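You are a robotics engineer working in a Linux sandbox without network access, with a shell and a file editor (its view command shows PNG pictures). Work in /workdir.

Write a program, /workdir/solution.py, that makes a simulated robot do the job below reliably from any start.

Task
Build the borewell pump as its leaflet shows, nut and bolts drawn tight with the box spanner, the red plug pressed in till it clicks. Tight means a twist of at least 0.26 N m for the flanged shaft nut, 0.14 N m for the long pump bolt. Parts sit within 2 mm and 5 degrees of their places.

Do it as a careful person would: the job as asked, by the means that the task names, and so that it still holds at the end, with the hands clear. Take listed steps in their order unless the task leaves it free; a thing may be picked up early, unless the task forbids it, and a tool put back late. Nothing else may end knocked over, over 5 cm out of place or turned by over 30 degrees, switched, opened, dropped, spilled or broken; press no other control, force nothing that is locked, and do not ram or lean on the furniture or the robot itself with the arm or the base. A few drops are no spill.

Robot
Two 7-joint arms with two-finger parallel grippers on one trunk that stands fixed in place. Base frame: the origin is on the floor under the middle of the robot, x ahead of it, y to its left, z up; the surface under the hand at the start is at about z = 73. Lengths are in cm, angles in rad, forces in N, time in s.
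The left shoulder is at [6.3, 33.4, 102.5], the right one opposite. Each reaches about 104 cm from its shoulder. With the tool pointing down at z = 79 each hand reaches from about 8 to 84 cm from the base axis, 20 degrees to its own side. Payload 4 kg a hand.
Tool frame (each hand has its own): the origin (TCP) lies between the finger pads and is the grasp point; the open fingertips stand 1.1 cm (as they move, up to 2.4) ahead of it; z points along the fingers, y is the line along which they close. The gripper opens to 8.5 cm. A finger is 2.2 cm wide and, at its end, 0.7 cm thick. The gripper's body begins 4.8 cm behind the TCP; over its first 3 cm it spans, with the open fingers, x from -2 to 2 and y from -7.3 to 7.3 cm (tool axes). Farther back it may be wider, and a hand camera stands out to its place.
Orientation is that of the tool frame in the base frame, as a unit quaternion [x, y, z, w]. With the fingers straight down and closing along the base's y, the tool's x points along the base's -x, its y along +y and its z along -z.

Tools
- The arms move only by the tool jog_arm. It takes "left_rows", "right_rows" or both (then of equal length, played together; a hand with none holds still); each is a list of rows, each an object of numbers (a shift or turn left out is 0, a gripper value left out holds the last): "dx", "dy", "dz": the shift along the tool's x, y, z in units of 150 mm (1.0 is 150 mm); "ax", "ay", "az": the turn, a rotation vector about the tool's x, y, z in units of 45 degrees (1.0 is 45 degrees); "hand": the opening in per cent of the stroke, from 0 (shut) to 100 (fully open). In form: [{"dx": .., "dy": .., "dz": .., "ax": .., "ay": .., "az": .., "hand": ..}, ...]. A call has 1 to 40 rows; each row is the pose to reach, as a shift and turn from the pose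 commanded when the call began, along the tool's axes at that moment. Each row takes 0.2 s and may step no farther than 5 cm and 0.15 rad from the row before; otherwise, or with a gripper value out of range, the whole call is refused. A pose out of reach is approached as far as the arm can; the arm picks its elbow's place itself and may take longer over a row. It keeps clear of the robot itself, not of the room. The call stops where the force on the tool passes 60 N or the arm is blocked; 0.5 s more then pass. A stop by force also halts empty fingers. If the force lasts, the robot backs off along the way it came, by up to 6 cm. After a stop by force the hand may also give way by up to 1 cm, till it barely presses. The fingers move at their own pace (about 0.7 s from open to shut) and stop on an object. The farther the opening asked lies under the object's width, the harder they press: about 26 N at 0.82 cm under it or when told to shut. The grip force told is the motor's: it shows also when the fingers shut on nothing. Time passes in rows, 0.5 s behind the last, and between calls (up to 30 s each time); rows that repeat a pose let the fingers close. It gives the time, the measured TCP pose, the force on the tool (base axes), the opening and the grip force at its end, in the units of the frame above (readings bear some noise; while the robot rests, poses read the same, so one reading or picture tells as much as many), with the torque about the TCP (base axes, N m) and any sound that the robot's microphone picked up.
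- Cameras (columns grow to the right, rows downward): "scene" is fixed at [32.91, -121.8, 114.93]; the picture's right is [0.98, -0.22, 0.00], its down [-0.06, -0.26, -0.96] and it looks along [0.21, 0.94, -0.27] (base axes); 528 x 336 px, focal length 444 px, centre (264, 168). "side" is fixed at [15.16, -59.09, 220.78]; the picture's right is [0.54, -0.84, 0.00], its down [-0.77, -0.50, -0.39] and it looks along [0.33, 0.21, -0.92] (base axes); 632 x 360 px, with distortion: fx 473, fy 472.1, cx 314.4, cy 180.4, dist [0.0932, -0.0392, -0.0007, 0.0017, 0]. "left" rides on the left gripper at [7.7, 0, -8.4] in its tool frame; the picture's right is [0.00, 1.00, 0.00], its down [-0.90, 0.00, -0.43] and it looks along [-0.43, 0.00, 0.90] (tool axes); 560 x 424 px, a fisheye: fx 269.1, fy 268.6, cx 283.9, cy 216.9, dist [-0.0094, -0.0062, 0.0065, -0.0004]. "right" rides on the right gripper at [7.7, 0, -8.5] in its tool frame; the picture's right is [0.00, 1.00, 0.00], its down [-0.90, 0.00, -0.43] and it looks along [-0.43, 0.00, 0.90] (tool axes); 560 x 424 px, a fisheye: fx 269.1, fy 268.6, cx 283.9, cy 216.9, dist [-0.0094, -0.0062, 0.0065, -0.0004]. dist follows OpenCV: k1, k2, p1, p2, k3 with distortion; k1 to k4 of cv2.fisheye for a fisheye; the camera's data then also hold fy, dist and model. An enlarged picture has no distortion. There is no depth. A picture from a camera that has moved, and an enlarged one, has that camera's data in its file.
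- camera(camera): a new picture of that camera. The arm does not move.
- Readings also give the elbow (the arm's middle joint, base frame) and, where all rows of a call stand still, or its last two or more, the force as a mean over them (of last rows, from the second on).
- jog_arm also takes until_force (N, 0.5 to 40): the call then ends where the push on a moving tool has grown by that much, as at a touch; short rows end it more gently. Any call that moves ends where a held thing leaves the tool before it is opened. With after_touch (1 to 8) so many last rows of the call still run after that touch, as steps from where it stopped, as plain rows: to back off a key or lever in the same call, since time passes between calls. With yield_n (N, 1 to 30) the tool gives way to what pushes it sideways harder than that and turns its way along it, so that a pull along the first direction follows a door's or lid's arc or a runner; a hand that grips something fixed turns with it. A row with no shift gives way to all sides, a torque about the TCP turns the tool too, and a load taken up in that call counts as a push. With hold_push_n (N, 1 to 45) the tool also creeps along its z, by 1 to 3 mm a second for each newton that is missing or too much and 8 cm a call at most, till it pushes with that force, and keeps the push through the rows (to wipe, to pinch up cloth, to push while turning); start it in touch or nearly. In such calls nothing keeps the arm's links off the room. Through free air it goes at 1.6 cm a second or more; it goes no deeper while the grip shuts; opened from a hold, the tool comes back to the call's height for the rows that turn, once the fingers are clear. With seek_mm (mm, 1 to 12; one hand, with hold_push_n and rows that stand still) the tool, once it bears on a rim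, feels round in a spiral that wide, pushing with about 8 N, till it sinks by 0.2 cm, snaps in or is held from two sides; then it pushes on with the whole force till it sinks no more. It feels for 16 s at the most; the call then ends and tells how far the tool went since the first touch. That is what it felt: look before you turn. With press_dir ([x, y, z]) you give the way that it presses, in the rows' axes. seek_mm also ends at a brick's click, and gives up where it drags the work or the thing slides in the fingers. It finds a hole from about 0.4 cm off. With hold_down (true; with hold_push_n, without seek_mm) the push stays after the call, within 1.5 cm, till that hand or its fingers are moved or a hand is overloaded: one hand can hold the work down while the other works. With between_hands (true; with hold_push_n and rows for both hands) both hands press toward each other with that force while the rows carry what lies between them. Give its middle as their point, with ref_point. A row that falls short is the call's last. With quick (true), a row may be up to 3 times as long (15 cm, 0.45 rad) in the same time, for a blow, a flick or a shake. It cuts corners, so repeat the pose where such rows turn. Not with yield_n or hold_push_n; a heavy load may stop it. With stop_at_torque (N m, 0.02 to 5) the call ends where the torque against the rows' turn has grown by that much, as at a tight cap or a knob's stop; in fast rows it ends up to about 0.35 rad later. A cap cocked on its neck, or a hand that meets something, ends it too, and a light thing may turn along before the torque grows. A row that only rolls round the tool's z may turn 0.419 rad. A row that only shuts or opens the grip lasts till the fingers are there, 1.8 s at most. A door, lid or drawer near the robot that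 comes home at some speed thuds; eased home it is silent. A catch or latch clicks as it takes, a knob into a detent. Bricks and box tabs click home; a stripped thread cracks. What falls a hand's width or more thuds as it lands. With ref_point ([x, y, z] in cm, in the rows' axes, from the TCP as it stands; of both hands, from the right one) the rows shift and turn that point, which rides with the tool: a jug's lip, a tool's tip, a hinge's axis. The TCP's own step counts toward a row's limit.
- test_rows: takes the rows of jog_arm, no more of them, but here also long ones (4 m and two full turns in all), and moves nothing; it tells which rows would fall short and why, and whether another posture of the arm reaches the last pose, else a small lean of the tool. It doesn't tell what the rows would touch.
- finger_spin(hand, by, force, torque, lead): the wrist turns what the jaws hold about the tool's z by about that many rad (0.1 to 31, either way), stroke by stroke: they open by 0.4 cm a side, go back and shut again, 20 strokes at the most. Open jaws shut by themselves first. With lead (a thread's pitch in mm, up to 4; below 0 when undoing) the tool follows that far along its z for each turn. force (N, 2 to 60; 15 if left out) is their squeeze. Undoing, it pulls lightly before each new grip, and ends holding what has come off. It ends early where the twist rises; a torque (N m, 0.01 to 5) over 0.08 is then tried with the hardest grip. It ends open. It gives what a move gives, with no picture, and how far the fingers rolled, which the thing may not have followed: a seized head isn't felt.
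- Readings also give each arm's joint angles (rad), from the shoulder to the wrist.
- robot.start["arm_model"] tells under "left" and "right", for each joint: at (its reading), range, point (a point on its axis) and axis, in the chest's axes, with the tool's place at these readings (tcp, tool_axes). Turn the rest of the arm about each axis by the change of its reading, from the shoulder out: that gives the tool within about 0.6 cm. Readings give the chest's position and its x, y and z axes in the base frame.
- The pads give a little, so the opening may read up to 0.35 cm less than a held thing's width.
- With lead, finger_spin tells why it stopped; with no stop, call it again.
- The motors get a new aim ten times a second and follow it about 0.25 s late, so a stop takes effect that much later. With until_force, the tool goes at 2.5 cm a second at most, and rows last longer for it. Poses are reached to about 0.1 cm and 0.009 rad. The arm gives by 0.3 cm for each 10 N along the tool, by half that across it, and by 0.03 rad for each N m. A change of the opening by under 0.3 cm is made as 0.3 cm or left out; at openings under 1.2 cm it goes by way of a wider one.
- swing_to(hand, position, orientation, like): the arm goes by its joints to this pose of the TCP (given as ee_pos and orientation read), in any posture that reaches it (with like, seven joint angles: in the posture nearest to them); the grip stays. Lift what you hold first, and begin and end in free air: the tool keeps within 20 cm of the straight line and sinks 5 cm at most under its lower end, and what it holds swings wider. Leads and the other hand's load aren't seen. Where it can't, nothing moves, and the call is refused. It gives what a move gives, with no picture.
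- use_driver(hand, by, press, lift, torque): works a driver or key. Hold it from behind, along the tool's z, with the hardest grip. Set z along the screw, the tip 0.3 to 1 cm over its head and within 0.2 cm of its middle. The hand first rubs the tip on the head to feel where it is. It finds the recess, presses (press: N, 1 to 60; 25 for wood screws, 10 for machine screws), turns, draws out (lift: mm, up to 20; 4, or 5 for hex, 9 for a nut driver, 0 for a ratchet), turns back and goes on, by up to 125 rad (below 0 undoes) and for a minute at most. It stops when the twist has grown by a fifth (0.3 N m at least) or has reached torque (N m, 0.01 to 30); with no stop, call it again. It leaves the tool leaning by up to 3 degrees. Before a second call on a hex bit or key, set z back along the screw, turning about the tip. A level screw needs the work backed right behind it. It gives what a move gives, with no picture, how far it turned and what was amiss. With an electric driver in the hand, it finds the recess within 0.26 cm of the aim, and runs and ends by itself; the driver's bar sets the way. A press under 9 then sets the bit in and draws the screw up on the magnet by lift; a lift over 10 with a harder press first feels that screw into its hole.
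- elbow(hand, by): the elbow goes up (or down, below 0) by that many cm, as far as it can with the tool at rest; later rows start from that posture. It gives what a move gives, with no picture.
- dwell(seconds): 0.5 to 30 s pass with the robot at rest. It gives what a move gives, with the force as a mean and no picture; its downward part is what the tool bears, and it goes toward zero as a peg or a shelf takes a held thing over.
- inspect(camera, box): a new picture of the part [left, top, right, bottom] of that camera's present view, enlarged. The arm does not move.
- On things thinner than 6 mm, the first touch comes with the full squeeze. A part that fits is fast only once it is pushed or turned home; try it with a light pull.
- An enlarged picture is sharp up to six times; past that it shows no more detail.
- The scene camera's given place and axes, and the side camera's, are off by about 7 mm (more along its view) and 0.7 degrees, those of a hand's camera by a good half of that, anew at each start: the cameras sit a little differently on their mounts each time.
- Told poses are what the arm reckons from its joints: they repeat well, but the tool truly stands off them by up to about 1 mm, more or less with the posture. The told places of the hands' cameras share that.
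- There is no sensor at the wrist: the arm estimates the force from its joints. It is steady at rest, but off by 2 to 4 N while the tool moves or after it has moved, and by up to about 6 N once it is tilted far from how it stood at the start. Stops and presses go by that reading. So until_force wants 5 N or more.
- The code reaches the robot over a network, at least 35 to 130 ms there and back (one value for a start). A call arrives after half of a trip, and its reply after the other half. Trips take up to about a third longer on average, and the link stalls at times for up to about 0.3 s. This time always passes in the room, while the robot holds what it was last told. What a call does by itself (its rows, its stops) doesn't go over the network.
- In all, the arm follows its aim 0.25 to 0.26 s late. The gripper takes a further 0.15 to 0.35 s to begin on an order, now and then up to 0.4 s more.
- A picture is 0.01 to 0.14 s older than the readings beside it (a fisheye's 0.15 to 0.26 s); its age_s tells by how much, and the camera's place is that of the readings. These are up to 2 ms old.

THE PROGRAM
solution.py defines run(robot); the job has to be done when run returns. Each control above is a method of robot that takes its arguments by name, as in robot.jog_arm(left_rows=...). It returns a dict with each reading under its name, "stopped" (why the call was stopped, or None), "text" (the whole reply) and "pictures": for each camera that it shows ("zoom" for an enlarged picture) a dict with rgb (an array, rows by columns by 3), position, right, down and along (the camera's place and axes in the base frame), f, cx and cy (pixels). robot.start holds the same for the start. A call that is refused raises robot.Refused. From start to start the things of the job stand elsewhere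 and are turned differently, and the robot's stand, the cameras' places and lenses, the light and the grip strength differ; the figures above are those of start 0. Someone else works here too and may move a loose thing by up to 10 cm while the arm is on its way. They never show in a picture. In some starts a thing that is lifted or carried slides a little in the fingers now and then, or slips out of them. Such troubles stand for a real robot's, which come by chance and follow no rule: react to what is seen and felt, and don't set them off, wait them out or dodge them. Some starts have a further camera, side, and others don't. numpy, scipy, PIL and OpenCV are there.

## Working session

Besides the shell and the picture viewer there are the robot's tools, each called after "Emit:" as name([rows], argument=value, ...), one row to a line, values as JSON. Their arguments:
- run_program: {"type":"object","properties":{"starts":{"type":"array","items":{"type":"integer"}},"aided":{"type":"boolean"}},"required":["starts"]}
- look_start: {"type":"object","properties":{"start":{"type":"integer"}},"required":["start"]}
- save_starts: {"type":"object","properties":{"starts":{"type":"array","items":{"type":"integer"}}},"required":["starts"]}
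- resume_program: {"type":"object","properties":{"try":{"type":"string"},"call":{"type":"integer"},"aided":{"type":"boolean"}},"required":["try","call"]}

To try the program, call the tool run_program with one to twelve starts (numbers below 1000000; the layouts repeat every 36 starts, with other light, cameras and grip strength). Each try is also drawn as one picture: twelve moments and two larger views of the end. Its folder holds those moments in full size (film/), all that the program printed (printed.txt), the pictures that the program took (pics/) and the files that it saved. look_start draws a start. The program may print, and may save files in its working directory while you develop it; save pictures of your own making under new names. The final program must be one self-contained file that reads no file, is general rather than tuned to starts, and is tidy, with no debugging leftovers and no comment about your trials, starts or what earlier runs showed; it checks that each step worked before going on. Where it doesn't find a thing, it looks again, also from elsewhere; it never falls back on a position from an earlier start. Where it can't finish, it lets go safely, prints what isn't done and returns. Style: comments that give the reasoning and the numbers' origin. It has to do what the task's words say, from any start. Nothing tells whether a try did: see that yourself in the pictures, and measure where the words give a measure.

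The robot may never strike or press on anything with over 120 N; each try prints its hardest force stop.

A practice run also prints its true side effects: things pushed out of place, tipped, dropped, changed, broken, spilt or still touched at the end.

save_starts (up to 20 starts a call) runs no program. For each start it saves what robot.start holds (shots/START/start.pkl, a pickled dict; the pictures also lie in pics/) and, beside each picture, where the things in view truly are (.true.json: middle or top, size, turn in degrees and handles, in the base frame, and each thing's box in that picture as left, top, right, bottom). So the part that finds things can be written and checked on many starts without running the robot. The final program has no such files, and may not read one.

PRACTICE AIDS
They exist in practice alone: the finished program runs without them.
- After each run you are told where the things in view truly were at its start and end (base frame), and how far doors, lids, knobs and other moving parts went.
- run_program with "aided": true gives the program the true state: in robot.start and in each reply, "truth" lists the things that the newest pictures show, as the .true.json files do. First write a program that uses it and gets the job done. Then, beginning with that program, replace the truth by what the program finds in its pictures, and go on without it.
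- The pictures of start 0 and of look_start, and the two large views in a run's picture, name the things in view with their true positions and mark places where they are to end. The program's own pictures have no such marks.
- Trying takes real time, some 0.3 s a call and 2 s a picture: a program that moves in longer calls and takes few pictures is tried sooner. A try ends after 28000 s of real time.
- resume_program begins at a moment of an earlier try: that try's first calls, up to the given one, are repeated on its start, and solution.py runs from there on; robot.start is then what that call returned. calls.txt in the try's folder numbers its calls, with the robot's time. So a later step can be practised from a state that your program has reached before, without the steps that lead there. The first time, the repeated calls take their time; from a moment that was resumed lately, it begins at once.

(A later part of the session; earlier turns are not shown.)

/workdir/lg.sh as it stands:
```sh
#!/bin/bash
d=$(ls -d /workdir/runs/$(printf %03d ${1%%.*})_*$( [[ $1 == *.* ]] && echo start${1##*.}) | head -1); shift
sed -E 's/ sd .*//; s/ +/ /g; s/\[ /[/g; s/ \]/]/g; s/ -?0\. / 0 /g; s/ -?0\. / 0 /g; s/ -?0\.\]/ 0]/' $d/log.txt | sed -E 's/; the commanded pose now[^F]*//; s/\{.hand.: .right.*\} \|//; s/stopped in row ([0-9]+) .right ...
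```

```bash
cd /workdir && awk '$1>=345 && $1<=360' runs/061_start3/joints.txt | cut -c1-100; sed -n 350,360p runs/061_start3/calls.txt | cut -c1-250;  W=200 ./lg.sh 61.25 . 400 | grep -B12 -A1 -E "spanner tilt" | cut -c1-170
```

```text
345 right jog_arm 21 57.490 -29.540 96.510 0.605 0.769 -0.126 0.166 0.054 0.606 -0.433 1.436 0.682 1
346 right jog_arm 1 57.500 -29.560 96.520 0.605 0.769 -0.126 0.164 0.052 0.606 -0.433 1.435 0.681 1.
347 right jog_arm 1 57.490 -29.520 96.510 0.652 0.728 -0.137 0.159 0.079 0.635 -0.401 1.375 0.653 1.
348 right jog_arm 1 57.550 -29.480 96.520 0.692 0.691 -0.146 0.150 0.096 0.665 -0.375 1.314 0.621 1.
349 right jog_arm 1 57.610 -29.470 96.510 0.732 0.648 -0.157 0.141 0.110 0.696 -0.347 1.248 0.586 1.
350 right jog_arm 1 57.660 -29.470 96.510 0.769 0.603 -0.165 0.131 0.120 0.726 -0.321 1.185 0.552 1.
351 right jog_arm 1 57.730 -29.490 96.490 0.804 0.556 -0.172 0.121 0.124 0.756 -0.297 1.121 0.513 1.
352 right jog_arm 1 57.780 -29.520 96.490 0.835 0.508 -0.179 0.111 0.126 0.782 -0.272 1.065 0.476 1.
353 right jog_arm 1 57.840 -29.560 96.490 0.864 0.458 -0.184 0.101 0.122 0.808 -0.251 1.009 0.436 1.
354 right jog_arm 1 57.880 -29.600 96.490 0.891 0.404 -0.187 0.090 0.119 0.831 -0.229 0.958 0.394 1.
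355 right jog_arm 1 57.950 -29.650 96.490 0.913 0.351 -0.193 0.078 0.108 0.853 -0.209 0.908 0.353 1.
356 right jog_arm 2 57.860 -29.570 96.490 0.883 0.422 -0.185 0.091 0.119 0.822 -0.234 0.976 0.401 1.
357 right jog_arm 5 57.810 -29.570 97.650 0.883 0.422 -0.185 0.091 0.120 0.813 -0.232 0.953 0.401 1.
358 right jog_arm 8 57.480 -29.600 98.330 0.605 0.769 -0.129 0.165 0.070 0.585 -0.408 1.401 0.656 1.
360 right jog_arm 22 73.710 -11.000 87.550 -0.004 0.978 0.005 0.207 0.054 0.956 -0.700 1.192 0.949 0
350 863.6 s jog_arm
351 864.3 s jog_arm
352 865.1 s jog_arm
353 865.8 s jog_arm
354 866.6 s jog_arm
355 867.3 s jog_arm
356 868.3 s jog_arm
357 869.8 s jog_arm
358 872.0 s jog_arm
359 872.1 s test_rows
360 877.1 s jog_arm
 short 0.01 [0.1 -0.2 0.6]
 #432 t930 finger_spin  fingers rolled: 17.104 strokes: 6 F [1.2, -2.2, 0.0] T [0.1, 0.18, -0.02] w 1.65
 z [62.49 -29.96 89.79]
 #434 t1001 finger_spin  fingers rolled: 15.533 strokes: 6 F [-0.2, 0.4, -0.9] T [-0.33, 0.01, -0.2] w 1.65
 z [62.51 -29.97 89.58]
 #436 t1040 finger_spin  fingers rolled: 4.712 strokes: 4 stopped: the twist at the wrist rose to the torque asked for F [-0.2, -1.0, -0.4] T [-0.03, -0.06, 0.03] w 1.65
 z [62.5 -29.92 89.56]
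== shaft nut at call 436 t 1040
 plan spanner cost 5.7 lean -25 turn 165
 TEST [0.14 0.72 0.19 1.3 -0.16 1.12 -0.75] right hand would fall short: row 30, 31, 32, 33, 34, 35 (row 30: joint 4 at its end (1 is at the shoulder); short by 0.7 cm an
 swung [-0.96 0.59 -0.78 1.25 0.67 1.09 2.5] off 0.02
 #446 examine SPANNER 0.68 d [0.11 0.06 -0.03 -0.2 -0.1 -3.01]
 turn right spanner tilt 0 -> 0 lean 50 -> 50 head -0 turn 90 at [56.336 -8.969] drop 0.0
 TEST [0.04 1.01 -0.77 1.07 0.99 0.97 2.32] right hand would fall short: row 35, 36, 37, 38, 39, 40 (row 35: joint 7 at its end (1 is at the shoulder); short by 0.0 cm an
```

```bash
cd /workdir && cat src/b_vision.py src/e_calib.py; grep -l "turn right spanner" runs/05[5-9]*/log.txt runs/06*/log.txt
```

```text
# ---------------------------------------------------------------- fitting shapes to pictures

DARK = 25  # Grey levels added before colours are compared by ratio, to drown the grain of dark areas.
FAINT = 0.035  # A relative colour step of this size is as likely grain or wood as a part's edge.


class Shape:
    """The edges of a thing in its own frame, and the solids that hide them from a camera."""

    def __init__(self, gap=0.12):
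        self.gap = gap
        # Per edge point: its place, the edge's direction, and a place just off the surface.
        self.pts, self.tan, self.off = np.zeros((3, 0, 3))
        self.solids, self.boxes, self.walls, self.lumps = [], [], [], []

    def add(self, pts, tan, out):
        self.pts, self.tan = np.vstack([self.pts, pts]), np.vstack([self.tan, tan])
        self.off = np.vstack([self.off, pts + 0.035 * out])
        return self

    def ring(self, r, z, at=(0, 0), out=(1, 1)):
        a = np.linspace(0, 2 * math.pi, int(np.clip(6.3 * r / self.gap, 20, 90)), endpoint=False)
        radial = np.c_[np.cos(a), np.sin(a), 0 * a]
        return self.add(np.r_[at, z] + r * radial, np.cross(UP, radial), out[0] * radial + out[1] * UP)

    def line(self, a, b, out):
        n = int(np.clip(np.linalg.norm(np.subtract(b, a)) / self.gap, 4, 30))
        pts = a + np.outer(np.arange(1, n + 1) / (n + 1), np.subtract(b, a))
        return self.add(pts, np.tile(unit(np.subtract(b, a)), (n, 1)), np.array(out))

    def loop(self, corners, out=(1, 1)):
        """A level polygon, its corners given counter-clockwise."""
        for a, b in zip(corners, np.roll(corners, -1, axis=0)):
            self.line(a, b, out[0] * np.cross(unit(b - a), UP) + out[1] * UP)
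        return self

    def hexagon(self, flats, z, at=(0, 0), phase=0.0, out=(1, 1)):
        return self.loop(hex_corners(flats, z, at, phase), out)

    def solid(self, profile, at=(0, 0)):
        """A turned body from its (radius, height) outline, rastered at 0.1 mm."""
        outline = np.array([corner[:2] for corner in profile], float)
        low = outline[:, 1].min() - 0.01
        cells = np.round((outline - [0, low]) * 100).astype(np.int32)
        grid = np.zeros((cells[:, 1].max() + 2, cells[:, 0].max() + 2), np.uint8)
        self.solids.append((cv2.fillPoly(grid, [cells], 1) > 0, low, at))
        return self

    def turned(self, profile, at=(0, 0)):
        """A turned body, outlined counter-clockwise. Each corner gives a ring (bar those with a
        third entry, which hardly show), and each outer wall a silhouette."""
        outline = np.array([corner[:2] for corner in profile], float)
        sides = unit(outline - np.roll(outline, 1, axis=0))
        for i, (r, z) in enumerate(outline):
            run = sides[i] + sides[(i + 1) % len(sides)]
            if r > 0 and len(profile[i]) == 2:
                self.ring(r, z, at, (run[1], -run[0]))
            if r == outline[i - 1, 0] > 0 and z - outline[i - 1, 1] > 0.45:
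                self.walls.append((r, outline[i - 1, 1], z, at))
        return self.solid(profile, at)

    def screen(self, low, high):
        """A box that only hides edges."""
        self.boxes.append((np.array(low), np.array(high)))
        return self

    def block(self, low, high):
        """A box, by the edges of its top."""
        (x0, y0, _), (x1, y1, z) = low, high
        return self.screen(low, high).loop(np.array([(x0, y0, z), (x1, y0, z), (x1, y1, z), (x0, y1, z)]))

    def lump(self, middle, half, bevel):
        """A box with bevelled edges, of which only the outline shows."""
        signs = np.stack(np.meshgrid(*[(-1, 1)] * 3), -1).reshape(-1, 1, 3)
        self.lumps.append((middle + signs * (np.array(half) - bevel * (1 - np.eye(3)))).reshape(-1, 3))
        return self.screen(np.subtract(middle, half) + bevel / 2 + 0.02, np.add(middle, half) - bevel / 2 - 0.02)

    def stacked(self, other, z):
        """Adds another shape, raised by z."""
        up = z * UP
        self.pts, self.off = np.vstack([self.pts, other.pts + up]), np.vstack([self.off, other.off + up])
        self.tan = np.vstack([self.tan, other.tan])
        self.solids += [(grid, low + z, at) for grid, low, at in other.solids]
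        self.walls += [(r, z0 + z, z1 + z, at) for r, z0, z1, at in other.walls]
        return self

    def edges(self, eye):
        """The edge points and their directions that can be seen from `eye` (own frame)."""
        pts, tan, off = [self.pts], [self.tan], [self.off]
        for r, z0, z1, at in self.walls:
            out = eye[:2] - at
            if np.linalg.norm(out) > 1.5 * r:
                z = np.linspace(z0, z1, int(np.clip((z1 - z0) / self.gap, 4, 60)))[1:-1]
                for side in (-1, 1):
                    radial = level(math.atan2(out[1], out[0]) + side * math.acos(r / np.linalg.norm(out)))
                    pts.append(np.r_[at, 0] + r * radial + np.outer(z, UP))
                    tan.append(np.tile(UP, (len(z), 1)))
                    off.append(pts[-1] + 0.035 * radial)
        for corners in self.lumps:
            rays = (corners - eye) @ swing_onto(UP, unit(corners.mean(0) - eye))
            rim = corners[cv2.convexHull(np.float32(rays[:, :2] / rays[:, 2:]), returnPoints=False).ravel()]
            for a, b in zip(rim, np.roll(rim, 1, axis=0)):
                pts.append(np.linspace(a, b, int(np.linalg.norm(b - a) / self.gap) + 2)[1:-1])
                tan.append(np.tile(unit(b - a), (len(pts[-1]), 1)))
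                off.append(pts[-1])
        seen = ~self.hides(np.vstack(off), eye)
        return np.vstack(pts)[seen], np.vstack(tan)[seen]

    def hides(self, pts, eye):
        steps = np.r_[np.arange(0.05, 2.5, 0.07), np.arange(2.5, 15, 0.25)].astype(np.float32)
        x, y, z = (pts.T.astype(np.float32)[..., None]
                   + unit(eye - pts).T.astype(np.float32)[..., None] * steps)
        hidden = np.zeros(len(pts), bool)
        for grid, low, at in self.solids:
            col = np.minimum(np.hypot(x - at[0], y - at[1]) * 100 + 0.5, grid.shape[1] - 1)
            row = np.clip((z - low) * 100 + 0.5, 0, grid.shape[0] - 1)
            hidden |= grid[row.astype(np.int32), col.astype(np.int32)].any(1)
        for low, high in self.boxes:
            hidden |= crosses_box(pts, eye, low, high)
        return hidden


def hex_corners(flats, z, at=(0, 0), phase=0.0):
    a = phase + np.arange(6) * math.pi / 3
    r = flats / math.sqrt(3)
    return np.c_[at[0] + r * np.cos(a), at[1] + r * np.sin(a), z + 0 * a]


def crosses_box(pts, eye, low, high):
    d = eye - pts
    d = np.where(np.abs(d) < 1e-9, 1e-9, d)
    a, b = (low - pts) / d, (high - pts) / d
    return np.maximum(np.minimum(a, b).max(1), 0) < np.minimum(np.maximum(a, b).min(1), 1)


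def gripper_boxes(opening):
    """Boxes in the tool frame round the pads, their links and the body, which block the view."""
    h, tip = opening / 2, fingertip(opening)
    boxes = [((-2, -7.5, -15), (2, 7.5, -4.7))]
    for half, y0, y1, z0, z1 in ((1.17, h - 0.05, h + 1.4, tip - 3.9, tip + 0.07),
                                 (2.0, min(h, 0.5 * h + 0.3), h + 3.4, -4.8, tip - 3.7)):
        boxes += [((-half, y0, z0), (half, y1, z1)), ((-half, -y1, z0), (half, -y0, z1))]
    return np.array(boxes, float)


class View:
    """One picture of a hand camera. `fix` is how the camera truly sits against its told pose."""

    def __init__(self, picture, fix=None, tool=None, opening=8.5):
        self.rgb = np.asarray(picture['rgb'])
        axes = np.column_stack([picture['right'], picture['down'], picture['along']])
        self.told = Pose(picture['position'], Rotation.from_matrix(axes).as_matrix())
        self.cam = self.told if fix is None else self.told @ fix
        self.f = np.array([picture['f'], picture.get('fy', picture['f'])], float)
        # The told centre counts from the corner of the first pixel, arrays from its middle.
        self.centre = np.array([picture['cx'], picture['cy']], float) - 0.5
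        self.dist = picture['dist'] if picture.get('model') == 'fisheye' else None
        self.tool, self.opening, self.screen = tool, opening, None  # A screen is a shape and pose in the way.
        self.size = np.array(self.rgb.shape[1::-1])
        self.soft, self.fields = {}, {}

    def project(self, pts, cam=None):
        x = (cam or self.cam).inv()(pts)
        if self.dist is None:
            return x[..., :2] / np.maximum(x[..., 2:], 0.1) * self.f + self.centre
        r = np.hypot(x[..., 0], x[..., 1]) + 1e-9
        t = np.arctan2(r, x[..., 2])
        t = t * (1 + sum(k * t ** (2 * i + 2) for i, k in enumerate(self.dist)))
        return x[..., :2] * (t / r)[..., None] * self.f + self.centre

    def scale(self, point):
        """Pixels per cm at a point."""
        d = self.cam.inv()(point)
        return self.f[0] / max(d[2] if self.dist is None else np.linalg.norm(d), 1.0)

    def shows(self, pts):
        uv = self.project(pts)
        seen = ((uv > 4) & (uv < self.size - 5)).all(1)
        if self.tool is not None:
            back = self.tool.inv()
            for low, high in gripper_boxes(self.opening):
                seen &= ~crosses_box(back(pts), back(self.cam.p), low, high)
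        if self.screen is not None:
            shape, pose = self.screen
            seen &= ~shape.hides(pose.inv()(pts), pose.inv()(self.cam.p))
        return seen

    def smooth(self, blur):
        if blur not in self.soft:
            self.soft[blur] = cv2.GaussianBlur(self.rgb.astype(np.float32), (0, 0), blur) + DARK
        return self.soft[blur]

    def edge_points(self, shape, pose):
        pts, tan = shape.edges(pose.inv()(self.cam.p))
        seen = self.shows(pose(pts))
        return pts[seen], tan[seen]

    def normals(self, pose, pts, tan):
        uv = self.project(pose(pts))
        along = unit(self.project(pose(pts + 0.01 * tan)) - uv)
        return uv, np.c_[-along[:, 1], along[:, 0]]

    def slopes(self, pose, pts):
        """How the pixels of a thing's points move as its pose is nudged (points x 2 x 6)."""
        world = pose(pts)
        shift = np.stack([self.project(world + 0.01 * e) - self.project(world) for e in np.eye(3)], -1) * 100
        return np.dstack([shift, np.cross((world - pose.p)[:, None], shift)])

    def contrast(self, uv, normal, offsets, blur):
        """The colour step across each model edge at the given offsets from it, as a share of
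        the brightness there, so that an edge counts the same in dim and in bright light."""
        along = np.c_[normal[:, 1], -normal[:, 0]]
        sides = []
        for side in (-0.6 * blur, 0.6 * blur):
            at = uv[:, None] + normal[:, None] * (offsets + side)[:, None]
            sides.append(sum(cv2.remap(self.smooth(blur), np.float32(at + along[:, None] * slide * blur),
                                       None, cv2.INTER_LINEAR, borderMode=cv2.BORDER_REPLICATE)
                             for slide in (-1.5, 0, 1.5)))
        return np.linalg.norm((sides[1] - sides[0]) / sides[0].mean(1, keepdims=True), axis=2)

    def match(self, uv, normal, reach, blur):
        """For each model edge point the offset to the likeliest picture edge, and its weight."""
        step = max(0.5, reach / 10)
        offsets = np.arange(-round(reach / step) - 1, round(reach / step) + 2) * step
        c = self.contrast(uv, normal, offsets, blur)
        a, b, d = c[:, :-2], c[:, 1:-1], c[:, 2:]
        firm = b ** 2 / (b ** 2 + FAINT ** 2)
        merit = ((b >= a) & (b > d)) * firm * b ** 0.3 * np.exp(-(offsets[1:-1] / reach) ** 2 * 1.5)
        pick = np.arange(len(uv)), merit.argmax(1)
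        between = 0.5 * (a - d)[pick] / np.minimum((a - 2 * b + d)[pick], -1e-9)
        return offsets[1:-1][pick[1]] + np.clip(between, -0.5, 0.5) * step, firm[pick] * (merit[pick] > 0)


def edge_field(image, blur):
    """Per pixel a complex number: its size (0 to 1) tells how sure an edge is there, its angle is
    twice that of the edge's normal. A strong edge counts little more than a clear one."""
    gx, gy = (cv2.Sobel(np.log(image), cv2.CV_32F, *d) * (0.15 * blur) for d in ((1, 0), (0, 1)))
    size = np.sqrt((gx * gx + gy * gy).sum(2)) + 1e-9
    return ((gx + 1j * gy) ** 2).sum(2) / size / (size + 3 * FAINT)


def slide(view, shape, pose, span, spread):
    """Slides the shape's outline over the picture by up to `span` cm, in the two ways that its
    leeway makes likeliest; gives the best score and pose."""
    pts, tan = view.edge_points(shape, pose)
    if len(pts) < 15:
        return 0.0, pose
    keep = np.linspace(0, len(pts) - 1, min(len(pts), 260)).astype(int)
    uv, normal = view.normals(pose, pts[keep], tan[keep])
    slopes = view.slopes(pose, pts[keep]) @ spread
    ways = np.linalg.pinv(slopes.mean(0))
    ways /= np.linalg.norm(slopes @ ways, axis=1).max(0)  # Each moves the fastest point by one pixel.
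    scale = view.scale(pose(pts.mean(0)))
    step = max(1.0, 0.035 * scale, span * scale / 30)
    blur = max(1.0, round(1.6 * step) / 2)
    if blur not in view.fields:
        view.fields[blur] = np.pad(edge_field(view.smooth(blur), blur), 1)
    n = int(span * scale / step) + 1
    grid = np.stack(np.meshgrid(*[np.arange(-n, n + 1) * step] * 2)).reshape(2, -1)
    u, v = np.clip(np.rint(uv[..., None] + slopes @ ways @ grid + 1).astype(np.int32), 0,
                   view.size[:, None] + 1).swapaxes(0, 1)
    agree = (view.fields[blur][v, u] * ((normal @ [1, -1j]) ** 2)[:, None]).real
    score = np.maximum(agree, -0.1).mean(0)
    return score.max(), pose.nudged(spread @ ways @ grid[:, score.argmax()])


class Fit:
    """A fitted pose. `score` is the share of the model's visible edges that the picture shows;
    `cov` is the covariance of its shift and turn in the base axes."""

    def __init__(self, pose, score=0.0, cov=None):
        self.pose, self.score, self.cov = pose, score, cov


def leeway(shift, turn, axes=np.eye(3), pivot=(0, 0, 0)):
    """How far a pose may be off, in cm along and degrees about the given axes, as a 6 x 6 root
    of its covariance. 0 holds that freedom fast. It turns about a point `pivot` away from it."""
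    spread = np.kron(np.eye(2), axes) * np.r_[np.ones(3) * shift, np.ones(3) * turn * DEG]
    spread[:3, 3:] = np.cross(pivot, spread[3:, 3:].T).T
    return spread


def refine(views, shape, pose, spread, start=0.08):
    """Draws the shape's edges onto those of the pictures by weighted Gauss-Newton steps.
    `start` is the distance in cm from which edges are first drawn in."""
    total = np.zeros(6)
    for stage, reach_cm in enumerate((start, start * 0.7, 0.045, 0.03, 0.02, 0.02)):
        if stage % 2 == 0:
            seen = [view.edge_points(shape, pose) for view in views]
        rows, misses, weights, gates = [], [], [], []
        for view, (pts, tan) in zip(views, seen):
            if len(pts) < 15:
                continue
            reach = max(1.6, reach_cm * view.scale(pose(pts.mean(0))))
            uv, normal = view.normals(pose, pts, tan)
            miss, weight = view.match(uv, normal, reach, max(1.0, round(reach / 2.5) / 2))
            rows.append((normal[..., None] * view.slopes(pose, pts)).sum(1))
            misses.append(miss)
            weights.append(weight)
            gates.append(np.full(len(pts), reach / 2.5))
        if not rows:
            return Fit(pose)
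        J, miss, weight, gate = np.vstack(rows) @ spread, *map(np.concatenate, (misses, weights, gates))
        step = np.zeros(6)
        for _ in range(4):
            # Neighbouring points err together, so about ten count as one reading.
            w = weight / (1 + ((miss - J @ step) / gate) ** 2) / gate ** 2 / 10
            information = J.T @ (J * w[:, None]) + np.eye(6)
            step = np.linalg.solve(information, J.T @ (w * miss) - total)
        total += step
        pose = pose.nudged(spread @ step)
    score = (weight * np.exp(-((miss - J @ step) / (1.6 * gate)) ** 2)).mean()
    return Fit(pose, float(score), spread @ np.linalg.solve(information, spread.T))


def locate(view, shape, guesses, span, spread, keep=2):
    """The best fit near any of the guessed poses, each searched `span` cm around."""
    found = sorted((slide(view, shape, pose, span, spread) for pose in guesses), key=lambda pair: -pair[0])
    return max((refine([view], shape, pose, spread) for _, pose in found[:keep]), key=lambda fit: fit.score)


def calibrate(hand, base):
    """Finds how the hand's camera truly sits, from views of the base with the hand turned and
    leaned in several ways: only the true mount makes them all agree. Gives the base's pose."""
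    views = []
    for turn, lean in ((60, 25), (90, 0), (30, 48), (0, 25), (-35, 25), (-60, 48), (-70, 25), (-90, 0), (0, 0)):
        tool = hand.facing(base.p + 5 * UP, 27, turn * DEG, lean * DEG)
        if hand.bend(tool) is not None:
            hand.travel(tool)
            views.append(hand.look(base.p + 5 * UP, 8.5))
    for span, loose in ((2.6, 0.6), (0.4, 0.3)):
        fits = []
        for view in views:
            view.cam = view.told @ hand.fix
            guesses = [base.moved(k * loose * unit(view.cam.p - base.p)) for k in range(-3, 4)]
            fit = locate(view, BASE.shape, guesses, span, leeway(loose, 1.0), 3)
            if fit.score > 0.4:
                # The told pose of the tool is itself off by some 0.5 mm and 0.07 degrees.
                noise = fit.cov + leeway(0.05, 0.07) ** 2
                fits.append((view.told, view.cam.inv() @ fit.pose, np.linalg.inv(np.linalg.cholesky(noise))))
        if len(fits) < 4:
            raise Trouble('the base does not show clearly enough to set the camera by')

        def unpack(x):
            return Pose(x[:3], spin(x[3:6])), Pose(base.p + x[6:9], about_z(base.yaw + x[9]))

        def misfit(x):
            fix, pose = unpack(x)
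            prior = x[:6] / np.repeat([0.6, 0.6 * DEG], 3)  # How far the cameras are said to be off.
            return np.concatenate([prior] + [white @ (told @ fix @ seen).beyond(pose) for told, seen, white in fits])

        hand.fix, base = unpack(least_squares(misfit, np.zeros(10), loss='soft_l1', f_scale=2).x)
    return base
runs/058_start13/log.txt
runs/058_start14/log.txt
runs/059_start0/log.txt
runs/061_start25/log.txt
```

```bash
cd /workdir && cat src/c_shapes.py src/g_room.py
```

```text
# ---------------------------------------------------------------- the things
# Outlines are (radius, height) in cm from each thing's own underside, measured on the parts.

SOCKET = [(2.4, 0.48), (2.68, 0.48), (2.77, 0), (2.9, 0)]
LUG = 4.0  # The bolts stand this far from the pump's axis.
SHANK = 15.8  # A bolt's length under its flange.
STUD = 14.69  # The height of the shaft's threaded end.


def spigot(z):
    """The rim of a casing part whose shoulder is at z; the next part's socket goes over it."""
    return [(2.9, z), (2.645, z), (2.645, z + 0.33), (2.524, z + 0.45), (2.4, z + 0.45)]


def base_shape():
    shape = Shape(0.2).block((-4.59, -6.6, 0), (4.59, 6.6, 0.55))
    for corner in ((3.5, 5.5), (-3.5, 5.5), (-3.5, -5.5), (3.5, -5.5)):
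        shape.hexagon(1.04, 1.0, corner)
    shape.turned([(0, 0.55), (2.9, 0.55, 0)] + spigot(4.5) + [(2.4, 4.2, 0), (0, 4.2)])
    for y in (-LUG, LUG):
        shape.turned([(0.31, 2.7, 0), (0.895, 2.7), (0.895, 4.1), (0.67, 4.1), (0.31, 3.75)], (0, y))
    shape.solid([(0, 3.9), (0.55, 3.9), (0.55, 13.3), (0.28, 13.7), (0.28, 14.6), (0.17, STUD), (0, STUD)])
    for corner in hex_corners(1.11, 5.0):
        shape.line(corner, corner + 8 * UP, unit(corner * [1, 1, 0]))
    shape.gap = 0.06
    return shape.hexagon(1.11, 13.3).ring(0.2, STUD)


HEAD_LUG = [(0.325, 0.5), (0.745, 0.5), (0.745, 2.6), (0.477, 2.6), (0.325, 2.44)]


def head_shape():
    shape = Shape().turned(SOCKET + [(2.9, 2.35), (2.65, 2.6), (1.64, 2.6), (1.64, 4.2), (1.4, 4.2),
                                     (1.3, 4.09), (1.3, 2.24), (2.4, 2.24, 0)])
    for y in (-LUG, LUG):
        shape.turned(HEAD_LUG, (0, y))
    return shape


def tube_shape():
    return Shape(0.1).turned([(0.5, 0, 0), (0.835, 0), (0.835, 2.2), (0.59, 2.2), (0.59, 7.8, 0), (0.5, 7.8, 0)])


def bolt_shape():
    shape = Shape(0.06).turned([(0, 0), (0.28, 0, 0), (0.28, SHANK, 0), (0.64, SHANK), (0.64, SHANK + 0.08, 0),
                                (0.5, SHANK + 0.13, 0), (0.45, 16.55, 0), (0, 16.55)])
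    for corner in hex_corners(1.0, SHANK + 0.25):
        shape.line(corner, corner + 0.5 * UP, unit(corner * [1, 1, 0]))
    shape.hexagon(1.0, 16.55).hexagon(0.91, 16.6)
    shape.gap = 0.02  # Both ends of the bright thread get much weight, or one may be taken for the other.
    shape.ring(0.3, 0.06, out=(1, 0)).ring(0.3, 1.8, out=(1, 0))
    shape.gap = 0.25
    return shape


def rack_shape():
    shape = Shape(0.25).block((-2.2, -8, 0), (2.2, 8, 4.4))
    for y, r in ((-4.6, 0.93), (1.7, 0.38), (6.2, 0.38)):
        shape.ring(r, 4.41, (0, y), (-1, 1))
    return shape


def leaflet_shape():
    """The leaflet's board: its foot runs along y, and it leans back toward x at 60 degrees."""
    shape = Shape(1.0)
    left, right, up = np.array([-1.5, 21.3, 0.05]), np.array([-1.5, -21.3, 0.05]), np.array([15, 0, 26])
    return shape.line(left, right, UP).line(left, left + up, UP).line(right, right + up, UP)


def outline(bulk, grown=0.0):
    """Points round a bulk's foot, counter-clockwise."""
    a = (np.arange(32) + 0.5) * math.pi / 16
    out = np.c_[np.cos(a), np.sin(a), 0 * a]
    return np.sign(out) * [bulk[0], bulk[1], 0] + out * (bulk[2] + grown)


def outside(points, bulk):
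    """How far points lie outside of a bulk as seen from above, in its own frame."""
    beyond = np.abs(points[..., :2]) - bulk[:2]
    return np.linalg.norm(np.maximum(beyond, 0), axis=-1) + np.minimum(beyond.max(-1), 0) - bulk[2]


class Thing:
    """One thing on the table. `loose` ones are still to be fitted, and others may move them;
    `perched` ones stand in the rack or on a peg; `begun` ones have been handled already."""
    begun, misses = False, 0

    def __init__(self, kind, pose, loose=False, perched=False):
        self.kind, self.pose, self.loose, self.perched = kind, pose, loose, perched

    @property
    def middle(self):
        return self.pose([0, 0, self.kind.height / 2])

    @property
    def tipped(self):
        return self.pose.tilt > 35 * DEG

    @property
    def hull(self):
        """Points round its bulk, at heights no more than 2 cm apart."""
        foot = outline(self.kind.bulk)
        return self.pose(np.vstack(np.linspace(foot, foot + self.kind.height * UP, int(self.kind.height / 2) + 2)))

    @property
    def blocks(self):
        return [(self.pose @ Pose([*at, 0]), bulk) for at, bulk in self.kind.blocks]


class Kind:
    """One sort of thing.
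    bulk: the room that it takes, a box of half sizes x and y grown by a radius, and its height.
    colour: log(red / green), log(blue / green) and log(green), each less the table's; taken so,
    they stay the same in any light. `face` is the height at which most of that colour shows.
    period: the turn in degrees after which it looks the same (0 if it is round).
    grip: the width across which the fingers take it, and the height that their tips keep.
    rests: the tilts in degrees at which it can come to rest after a fall.
    waists: heights and widths across which it can be taken when it lies so.
    more: further bulks that rise from it, each with its place."""

    def __init__(self, name, shape, bulk, colour, face, period=0, grip=(0, 0), rests=(), waists=(), more=()):
        self.name, self.shape, self.bulk, self.colour, self.face = name, shape, bulk, colour, face
        self.period, self.radius, self.height = period * DEG, bulk[2], bulk[3]
        self.width, self.floor = grip
        self.rests, self.waists = rests, waists
        self.blocks = [((0, 0), bulk), *more]
        self.points = np.vstack([shape.pts, *shape.lumps])

    def turnings(self, pose, most):
        """The pose turned about its axis by up to `most` degrees either way, in steps of some
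        1 mm at its corners: a fit draws edges in from no farther."""
        step = 2 if self.bulk[1] else 10
        count = int(most / step) if self.period else 0
        return [pose @ Pose([0, 0, 0], about_z(k * step * DEG)) for k in range(-count, count + 1)]

    def resting(self, place, R):
        """Its pose when it rests, turned by R, with its middle over a place."""
        return Pose(place - np.r_[R[:2, 2] * self.height / 2, (self.points @ R[2]).min()], R)


BROWN, STEEL = (0.24, -0.08, -0.55), (-0.13, 0.2, 0.0)
BASE = Kind('base', base_shape(), (4.6, 6.6, 0, 0.55), (0.51, 0.04, -0.75), 0.55, 180,
            more=[((0, 0), (0, LUG, 0.9, 4.1)), ((0, 0), (0, 0, 2.9, 4.95)), ((0, 0), (0, 0, 0.64, STUD))])
# Rack and tray are screwed down by a bracket at each end; the tray has pegs for the washer and the nut.
RACK = Kind('rack', rack_shape(), (2.2, 8, 0, 4.4), BROWN, 3.5, 180, more=[((0, 0), (1.1, 10, 0, 0.3))])
TRAY = Kind('tray', Shape(0.25).block((-1.57, -4.5, 0), (1.57, 4.5, 0.6)), (1.57, 4.5, 0, 0.55), BROWN, 0.6, 180,
            more=[((0, 0), (1.1, 6.5, 0, 0.3)), ((0, 2.5), (0, 0, 0.9, 1.5)), ((0, -2.5), (0, 0, 0.5, 1.2))])
SCREW = Kind('screw', Shape(), (0, 0, 0.5, 0.65), STEEL, 0.65)
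LEAFLET = Kind('leaflet', leaflet_shape(), (1.5, 21.3, 0, 2.6), (-0.14, 0.17, 0.5), 2.6, 90,
               more=[((8 + z * 0.29, 0), (10 - z * 0.29, 21.3, 0, z + 2)) for z in range(0, 26, 2)])
# In the hand the spanner is measured by its tube alone: its rounded handle would spoil the fit.
TUBE = tube_shape().screen((-3.3, -0.9, 7.7), (3.3, 0.9, 9.6))
HOLSTER = Shape(0.06).ring(0.93, 4.0, out=(-1, 1))  # The mouth of the hole that it stands in.
SPANNER = Kind('spanner', tube_shape().lump((0, 0, 8.7), (3.2, 0.775, 0.89), 0.35),
               (3.2, 0.8, 0, 9.6), (0.08, -0.68, 0.2), 8.9, 180, (1.6, 6.8), [90.4], [(5.4, 1.18), (4.2, 1.18), (0.9, 1.67)])
WASHER = Kind('washer', Shape().turned([(0.69, 0), (1.5, 0), (1.5, 0.4), (0.756, 0.4, 0), (0.69, 0.32)]),
              (0, 0, 1.5, 0.4), (0.62, 0, -0.45), 0.4, 0, (3.0, -0.6), [90], [(0.2, 3.0)])
IMPELLER = Kind('impeller',
                Shape().turned([(0.6, 0, 0), (1.3, 0), (1.3, 0.5), (2.25, 0.5), (2.25, 1.2), (0.9, 1.2),
                                (0.9, 2.0), (0.6, 2.0, 0)]).hexagon(1.16, 2.0, out=(-1, 1)),
                (0, 0, 2.25, 2.0), (-0.14, 0.22, -0.85), 1.0, 60, (4.5, 0.12), [90, 180], [(0.85, 4.5)])
BOWL = Kind('bowl', Shape().turned(SOCKET + spigot(2.0)).turned([(1, 1.49), (2.11, 1.49), (2.11, 1.6), (1, 1.6)]),
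            (0, 0, 2.9, 2.45), (-0.09, 0.055, 0.28), 1.5, 0, (5.8, 0.25), [90, 180], [(1.0, 5.8)])
SLEEVE = Kind('sleeve', Shape().turned([(0.72, 0), (0.945, 0), (0.945, 1.2), (0.748, 1.2), (0.668, 1.1)]),
              (0, 0, 0.945, 1.2), BROWN, 0.7, 0, (1.89, 0.12), [90], [(0.6, 1.89)])
NUT = Kind('nut', Shape(0.06).turned([(0.31, 0), (0.95, 0), (0.95, 0.11), (0.875, 0.23), (0.5, 0.23, 0),
                                      (0.5, 1.0, 0), (0.31, 1.0)]).hexagon(1.0, 1.0),
           (0, 0, 0.95, 1.0), STEEL, 0.3, 60, (1.0, 0.33), [116, 180], [(0.06, 1.9)])
VALVE = Kind('valve body', Shape().turned(SOCKET + spigot(3.4) + [(2.4, 3.3, 0), (1.48, 3.3), (1.35, 3.17),
                                                                  (1.35, 2.8), (2.4, 2.8, 0)]),
             (0, 0, 2.9, 3.85), STEEL, 2.4, 0, (5.8, 0.9), [90, 180], [(1.7, 5.8)])
POPPET = Kind('poppet',
              Shape().turned([(0, 0), (1.135, 0), (1.29, 0.15), (1.29, 0.6), (1.9, 0.6), (1.9, 0.8), (1.805, 0.8),
                              (1.805, 0.94), (1.65, 1.1), (0.64, 1.1), (0.64, 2.48), (0.54, 2.6), (0, 2.6)]),
              (0, 0, 1.9, 2.6), (-0.54, 0.69, -0.57), 1.0, 0, (1.28, 1.25), [127, 180], [(0.7, 3.8)])
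HEAD = Kind('head', head_shape(), (0, 1.85, 2.9, 4.2), (0.12, -0.2, -0.35), 1.8, 180, (3.28, 2.75),
            [90, 124, 180], [(1.2, 5.8), (3.9, 3.28)])
EYE = Shape(0.04).turned(HEAD_LUG)
PLUG = Kind('plug', Shape().turned([(0, 0), (1.25, 0), (1.25, 0.65), (1.8, 0.65), (1.8, 1.6), (1.65, 1.75), (0, 1.75)]),
            (0, 0, 1.8, 1.75), (0.88, 0.16, -0.55), 1.3, 0, (3.6, 0.25), [50, 90, 180], [(1.1, 3.6)])
BOLT = Kind('bolt', bolt_shape(), (0, 0, 0.64, 16.6), STEEL, 16.6, 60, (1.28, SHANK - 0.75), [88.7],
            [(z, 0.56) for z in (13.7, 10, 6.5)])
BOLT_HOLES = [Pose([0, y, 0.4]) for y in (1.7, 6.2)]  # Where the bolts stand in the rack.
BOLT_HOLE = Shape(0.03).ring(0.38, 4.0, out=(-1, 1))
BORED = (IMPELLER, BOWL, SLEEVE, VALVE, HEAD)  # These have a bore that takes a bolt's tip.
# The long things as sticks: both ends, the radius, and weights for log red, green and blue that
# make its colour come out about 1 over that of the wood.
BRIGHT, BLACK, YELLOW = (-2.3, -1.2, 3.5), (-1.2, -1.4, 1.8), (0.2, 1.25, -1.45)
LONG = {BOLT: [((0, 0, 0), (0, 0, SHANK), 0.28, BRIGHT), ((0, 0, SHANK), (0, 0, 16.6), 0.56, BRIGHT)],
        SPANNER: [((0, 0, 0), (0, 0, 2.2), 0.83, BLACK), ((0, 0, 2.2), (0, 0, 7.8), 0.59, BLACK),
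                  ((-3.1, 0, 8.7), (3.1, 0, 8.7), 0.95, YELLOW)]}


# ---------------------------------------------------------------- keeping clear of things

def skin(low, high, gap):
    """Points on the faces of a box."""
    ticks = [np.linspace(a, b, int((b - a) / gap) + 2) for a, b in zip(low, high)]
    grid = np.stack(np.meshgrid(*ticks), -1).reshape(-1, 3)
    return grid[((grid == low) | (grid == high)).any(1)]


def hand_skin(opening):
    """Points on the hand, in the tool frame: finger, links and palm, then cameras and wrist."""
    h, tip = opening / 2, fingertip(opening)
    crank = 0.58 - math.asin((h - 0.56) / 5.715)  # The outer link runs from the finger's heel to a crank.
    link = np.linspace((0, h + 2.57, tip - 5.3), (0, 3.06 + 3.17 * math.cos(crank), -9 + 3.17 * math.sin(crank)), 6)
    half = np.vstack([skin((-1.1, h, tip - 0.7), (1.1, h + 0.7, tip), 0.4),
                      skin((-1.1, h, tip - 3.8), (1.1, h + 1.3, tip - 0.7), 0.6),
                      skin((-1.4, h, tip - 5.5), (1.4, h + 3.2, tip - 3.8), 0.8),
                      *[skin(joint - (1.1, 1.8, 0.8), joint + (1.1, 0.8, 0.8), 1.2) for joint in link],
                      skin((-2, 0, -10), (2, 4.3, -4.8), 1.0), skin((-6, 0, -12.5), (-3.5, 2.5, -7.8), 1.3),
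                      skin((3.5, 0, -12.8), (10.5, 1.9, -7.6), 1.3), skin((3.5, 0, -17.5), (8.7, 5.2, -12.8), 1.3)])
    wrist = [outline((0, 0, 4.8)) - z * UP for z in np.arange(9.5, WRIST + 5, 1.3)]
    return np.vstack([half, half * [1, -1, 1], *wrist])


def grasp_skin(width):
    """Points on the hand both as it comes down round a thing of this width and as it holds it."""
    return np.vstack([hand_skin(width + GAPE), hand_skin(width)])


GAPE = 1.6  # The jaws come down this much wider than the thing.
FIST = hand_skin(0)
RUN_UP = 0.5  # A push begins this far from the part.


def pushes(kind):
    """Tool poses from which the shut fingertips push a part, standing at the origin, along x.
    They keep a flat side ahead and may lean over the part; the straightest come first."""
    pads = FIST[:, 2] > fingertip(0) - 3.7
    leans = itertools.product((0, -12, 15, -25, 30, -38, 40, -48, 48, 55), (0, -10, 10, -20, 20, -33, 33, -45, 45, -52, 52))
    for fore, side in sorted(leans, key=np.linalg.norm):
        for quarter in range(4):
            R = spin([0, fore * DEG, 0]) @ spin([side * DEG, 0, 0]) @ hand_axes(quarter * 90 * DEG, 0)
            pose = Pose([0, 0, 0.3 - (FIST @ R[2]).min()], R)  # The hand stays 3 mm over the table.
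            pose = pose.moved(-pose([0, 0, (1.0 - pose.p[2]) / R[2, 2]]) * [1, 1, 0])  # Centred 1 cm up.
            x, y, z = pose(FIST).T
            if pads[z.argmin()]:
                touch = x[pads & (z < kind.height + 0.3)].max() + kind.radius  # The part's middle as it is pushed.
                if (np.hypot(x - touch - RUN_UP / 2, y) > kind.radius + RUN_UP)[~pads & (z < kind.height + 0.3)].all():
                    yield pose.moved([-touch - RUN_UP, 0, 0])


class Room:
    """The things on the table. All of them stand on it, so a map of heights tells what is free."""
    CORNER, CELLS = np.array([-10.0, -130.0]), (1100, 750)

    def __init__(self):
        self.table = 73.0  # As told; the base's measured place replaces it.
        self.edge = None  # The outline of the table top, as far as it was seen.
        self.things = []
        self.dropped = set()  # Kinds of which a part has fallen, and so may lie any way up.

    def inside(self, point):
        """How far a place lies within the table top."""
        return cv2.pointPolygonTest(self.edge, (float(point[0]), float(point[1])), True)

    def heights(self, margin, floor=0.0, but=None, brush=0.0):
        """The map, with each thing grown by a margin and nothing lower than `floor` over the table.
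        Tall things are grown wider still: they may lean by 2 degrees. The bolts in the rack are
        made thinner by `brush`: one that is brushed merely tips in its hole."""
        tops = np.full(self.CELLS, self.table + floor, np.float32)
        blocks = []
        for thing in (thing for thing in self.things if thing is not but):
            for pose, bulk in thing.blocks:
                grown = margin + 0.035 * max(bulk[3] * pose.R[2, 2] - 5, 0) - brush * (thing.kind is BOLT and thing.perched)
                foot = outline(bulk, grown)
                blocks.append(pose(np.vstack([foot - margin * UP, foot + (bulk[3] + margin) * UP])))
        for corners in sorted(blocks, key=lambda corners: corners[:, 2].max()):
            if corners[:, 2].max() > self.table + floor:
                blank(tops, (corners[:, :2] - self.CORNER) / GRAIN, corners[:, 2].max())
        return tops

    def clearance(self, tops, points):
        """How high each point is over the map."""
        cells = np.clip(np.rint((points[..., :2] - self.CORNER) / GRAIN), 0, np.array(self.CELLS[::-1]) - 1).astype(int)
        return points[..., 2] - tops[cells[..., 1], cells[..., 0]]

    def shortfall(self, tops, points):
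        """By how much the points have to rise to clear the map."""
        return -self.clearance(tops, points).min()
```

```bash
cd /workdir && cat src/f_survey.py
```

```text
# ---------------------------------------------------------------- finding things by their colour

GRAIN = 0.2  # cm per cell of the maps.
PIVOT = 8.5  # A fallen bolt is sought by its middle and the spanner by its handle: both lie this far up.


def blank(image, points, value=0):
    """Fills the hull of these pixels."""
    cv2.fillConvexPoly(image, cv2.convexHull(np.int32(np.rint(points))), value)


def mean_over(image, mask):
    return cv2.filter2D(image, -1, mask / mask.sum())


def cover(view, sticks, places, axes, slack):
    """For many poses at once, the share of a thing's sticks that stand out in their colour from
    what lies to both sides of them. `slack` is the cm by which a pose may miss."""
    log = np.log(view.smooth(max(1.0, round(slack * view.scale(places[0]) / 2))))
    shares = []
    for a, b, radius, weights in sticks:
        hue = log @ weights
        steps = 2 * round(math.dist(a, b) / (0.8 + 3 * slack) + 0.5)
        points = places[:, None] + (axes @ np.linspace(a, b, 2 * steps + 1)[1::2].T).swapaxes(1, 2)
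        uv = view.project(points)
        across = view.project(points + unit(np.cross((axes @ np.subtract(b, a))[:, None], points - view.cam.p))) - uv
        flanks = [np.subtract(*(map_coordinates(hue, (uv + side * off * across).T[::-1], order=1, mode='nearest')
                                for off in (0.6 * radius, radius + 0.15 + slack))) for side in (-1, 1)]
        shares.append(np.clip(np.minimum(*flanks), -0.3, 0.8).mean(0) / 0.8)
    return np.average(shares, axis=0, weights=[math.dist(a, b) + 1 for a, b, _, _ in sticks])


def trace(views, thing, room):
    """The pose of a long thing that may lie or lean any way. Its edges drown in highlights and
    shadows, so a swarm of poses is bred toward those that cover its colours best."""
    kind, sticks, dice, pivot = thing.kind, LONG[thing.kind], np.random.default_rng(0), PIVOT * UP
    spine, tops = np.vstack([np.linspace(a, b, 8) for a, b, _, _ in sticks]) - pivot, room.heights(0, 0, thing)
    places, axes = np.tile(thing.pose(pivot), (20000, 1)), np.tile(thing.pose.R, (20000, 1, 1))
    if kind is SPANNER:
        axes[1000:] = Rotation.random(19000, dice).as_matrix()
    for size in (2.5, *np.geomspace(1.0, 0.02, 16)):
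        jump = size * dice.uniform(0, 1, (len(places), 1)) ** 0.5
        places = places + jump * dice.normal(size=places.shape)
        axes = spin(jump / 8 * dice.normal(size=places.shape)) @ axes
        # Some try it swung round the spanner's handle, which shows best; for a bolt that includes end for end.
        axes[::3] = axes[::3] @ spin(dice.integers(24, size=(len(axes[::3]), 1)) * [15 * DEG, 0, 0])
        places[:, 2] += np.maximum(room.table + 0.25 - places[:, 2] - (axes[:, 2] @ spine.T).min(1), 0)
        scores = np.mean([cover(view, sticks, places - axes @ pivot, axes, min(size / 2, 0.4)) for view in views], axis=0)
        # It neither floats nor, unless it stands in its hole, passes through anything.
        gaps = room.clearance(tops, places[:, None] + spine @ axes.swapaxes(1, 2))
        scores -= 0.08 * np.clip(gaps.min(1) - 1 - size, 0, 4) + 0.3 * np.clip(-gaps - size, 0, 1).mean(1) * (np.abs(axes[:, 2, 2]) < 0.97)
        best = np.argsort(-scores)[:60].repeat(30)
        places, axes = places[best], axes[best]
    pose = Pose(places[0] - axes[0] @ pivot, axes[0])
    for start in (0.4, 0.2) if kind is SPANNER else ():  # From so near, the spanner's edges do help.
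        pose = refine(views, kind.shape, pose, leeway(0.6, 5), start).pose
    # Nearly flat, it does lie flat; and the spanner can stand only upright.
    for rest, within in ((kind.rests[0] * DEG, 2 * DEG), (0, 12 * DEG * (kind is SPANNER))):
        if abs(pose.tilt - rest) < within:
            axis = pose.R[:, 2]
            pose = pose.turned(swing_onto(axis, unit(axis * [1, 1, 0]) * math.sin(rest) + UP * math.cos(rest)), pose(pivot))
    return Fit(pose, scores.max())


class Survey:
    """Maps of the table from a round of pictures, out to the reach of the arm."""

    def __init__(self, views, room):
        self.views, self.room, self.table = views, room, room.table
        self.cells = np.dstack(np.meshgrid(np.arange(15, 97, GRAIN), np.arange(-95, 40, GRAIN), 0.0))
        self.open = [np.ones(view.rgb.shape[:2], np.float32) for view in views]  # Pixels not yet explained.
        self.tints = []
        for view in views:
            log = np.log(view.smooth(0.6))
            tint = np.dstack([log[..., 0] - log[..., 1], log[..., 2] - log[..., 1], log[..., 1]])
            uv, weight = self.lookup(view, self.table)
            under = cv2.remap(tint, uv, None, cv2.INTER_LINEAR)
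            self.tints.append(tint - np.median(under[weight > 0.1], axis=0))  # Most of it is bare table.
        # How unlike the table each pixel is: wood varies far more in brightness than in hue.
        self.odd = [np.linalg.norm(tint / np.float32([0.03, 0.04, 0.3]), axis=2) for tint in self.tints]
        # Things are sought only on the table top: within the hull of the widest stretch of wood.
        wood = np.uint8(self.mosaic([np.float32(odd < 3) for odd in self.odd], self.table) > 0.6)
        stretches, _ = cv2.findContours(cv2.erode(wood, None, iterations=4), cv2.RETR_EXTERNAL, cv2.CHAIN_APPROX_NONE)
        hull = cv2.convexHull(max(stretches, key=cv2.contourArea))
        self.top = cv2.erode(cv2.fillConvexPoly(0 * wood, hull, 1), None, iterations=7)
        self.free = self.top.copy()
        self.edge = np.float32(hull * GRAIN + self.cells[0, 0, :2])

    def lookup(self, view, z):
        """The pixel of each cell at height z, and how well the view shows it."""
        places = self.cells[2::5, 2::5] + z * UP
        flat = places.reshape(-1, 3)
        weight = view.shows(flat) * np.clip(1 - np.hypot(*(flat - view.cam.p)[:, :2].T) / 42, 0, 1) ** 2
        return [cv2.resize(np.float32(a), self.cells.shape[1::-1])
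                for a in (view.project(places), cv2.erode(weight.reshape(places.shape[:2]), None))]

    def mosaic(self, images, z):
        total, weights = 0, 1e-4
        for view, image, unhidden in zip(self.views, images, self.open):
            uv, weight = self.lookup(view, z)
            weight *= cv2.remap(unhidden, uv, None, cv2.INTER_LINEAR)
            total, weights = total + weight * cv2.remap(image, uv, None, cv2.INTER_LINEAR), weights + weight
        return total / weights

    def likeness(self, colour, z):
        """Per cell, the share of the pictures in which it has this colour rather than the table's."""
        spread = np.float32(np.abs(colour) * 0.15 + [0.035, 0.035, 0.22])
        owns = [np.linalg.norm((tint - np.float32(colour)) / spread, axis=2) for tint in self.tints]
        return self.mosaic([np.clip((odd - own) / 1.5, 0, 1) * np.clip(3.2 - own, 0, 1)
                            for odd, own in zip(self.odd, owns)], z)

    def claim(self, thing):
        """Marks a thing as explained: nothing else is sought where it stands, nor in its pixels."""
        for pose, bulk in thing.blocks:
            foot = pose(outline(bulk, 0.3))
            foot = np.vstack(np.linspace(foot, np.roll(foot, 1, axis=0), 8))  # The lens bends long sides.
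            corners = np.vstack([foot, foot + (bulk[3] + 0.2) * pose.R[:, 2]])
            blank(self.free, (corners - self.cells[0, 0])[:, :2] / GRAIN)
            for view, unhidden in zip(self.views, self.open):
                blank(unhidden, view.project(corners))

    def claim_only(self, things):
        self.free, self.open = self.top.copy(), [np.ones_like(unhidden) for unhidden in self.open]
        for thing in things:
            self.claim(thing)

    def peaks(self, score, bulk, turn, count, least, lift=0.0):
        """The poses of a bulk, turned by up to so many degrees, at which `score` is highest.
        That takes a patch of places in the bulk's frame and gives a map."""
        half = int((math.hypot(*bulk[:2]) + bulk[2] + 2.5) / GRAIN)
        patch = np.dstack(np.meshgrid(*[np.arange(-half, half + 1) * GRAIN] * 2, 0.0))
        yaws = np.arange(-45, turn - 45, 4 if bulk[1] else 180) * DEG
        scores = [score(patch @ about_z(yaw)) for yaw in yaws]
        best, found = np.max(scores, axis=0), []
        while len(found) < count and best.max() > least:
            cell = np.unravel_index(best.argmax(), best.shape)
            yaw = yaws[np.argmax([score[cell] for score in scores])]
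            found.append(Pose(self.cells[cell] + (self.table + lift) * UP, about_z(yaw)))
            found[-1].score = best.max()
            best[outside(found[-1].inv()(self.cells), bulk) < bulk[2] + 1] = -1
        return found

    def sightings(self, kind, count=1, lift=0.0, least=0.2, bulk=None):
        """The best places where the kind's colour fills its outline (or that of another bulk)
        and bare wood surrounds it."""
        bulk, face = (bulk, bulk[3]) if bulk else (kind.bulk, kind.face)
        like = self.likeness(kind.colour, self.table + lift + face) * self.free
        odd = self.mosaic([np.clip(odd - 2.5, 0, 1) for odd in self.odd], self.table) * self.free
        around = like + (0 if kind in (NUT, SPANNER) else 0.5) * odd  # These two may lie on the tray.

        def score(patch):
            out = outside(patch, bulk)
            band = (out > 0.7) & (out < 2.2)
            if kind is LEAFLET:  # Only its foot is sought; the rest of the board rises behind that.
                band &= patch[..., 0] < bulk[0]
            return mean_over(like, out <= 0) - mean_over(around, band)

        return self.peaks(score, bulk, 90 if kind is LEAFLET else 180, count, least, lift)

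    def rods(self, count):
        """Lines as long as a bolt that are bluer than what lies to either side of them."""
        hue = self.mosaic([np.clip(tint[..., 1] - tint[..., 0], -0.05, 0.2) / 0.2 for tint in self.tints], self.table + 1)

        def score(patch):
            line, *sides = (mean_over(hue, outside(patch - [x, 0, 0], (0.3, 8, 0)) <= 0) for x in (0, -1, 1))
            return (line - np.maximum(*sides)) * self.top

        return self.peaks(score, (0, 8, 0.3), 180, count, 0.1)

    def standing(self, kind, count):
        return [] if kind in LONG else self.sightings(kind, count)

    def fallen(self, kind, count):
        """Rough poses of things of this kind that lie on their sides."""
        flat = about_z(math.pi / 2) @ spin([0, kind.rests[0] * DEG, 0])
        if kind not in LONG:
            lump = (0, 0, math.sqrt(kind.radius * kind.height / 2), kind.radius)
            return [kind.resting(pose.p, pose.R @ flat) for pose in self.sightings(kind, count, least=0.05, bulk=lump)]
        # A long one may lean on something, so the nearest pictures have to bear it out. Of the spanner the handle shows best.
        fits = []
        for pose in self.rods(count + 2) if kind is BOLT else self.sightings(kind, count, least=0.05, bulk=(0, 0, 1.2, 1.2)):
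            nearest = sorted(self.views, key=lambda view: np.linalg.norm(view.cam.p - pose.p))[:3]
            fits.append(trace(nearest, Thing(kind, Pose(pose.p + UP, pose.R @ flat) @ Pose(-PIVOT * UP)), self.room))
            print('   rough', kind.name, '%.2f %.2f' % (pose.score, fits[-1].score), pose.p, fits[-1].pose([0, 0, kind.height / 2]), '%.0f' % (fits[-1].pose.tilt / DEG))
        return [fit.pose for fit in sorted(fits, key=lambda fit: -fit.score) if fit.score > 0.1]

    def fixture(self, kind):
        """A big thing that stays put: found by its colour, then set right by its edges."""
        for pose in self.sightings(kind):
            fits = [refine(self.views, kind.shape, pose @ Pose([0, y, 0]), leeway([1, 1, 0], [0, 0, 4]), 0.6)
                    for y in (-0.8, 0, 0.8)]
            best = max(fits, key=lambda fit: fit.score).pose
            return Thing(kind, refine(self.views, kind.shape, best, leeway([1, 1, 0], [0, 0, 4]), 0.3).pose)
        raise Trouble(f'the {kind.name} is nowhere to be seen')
```

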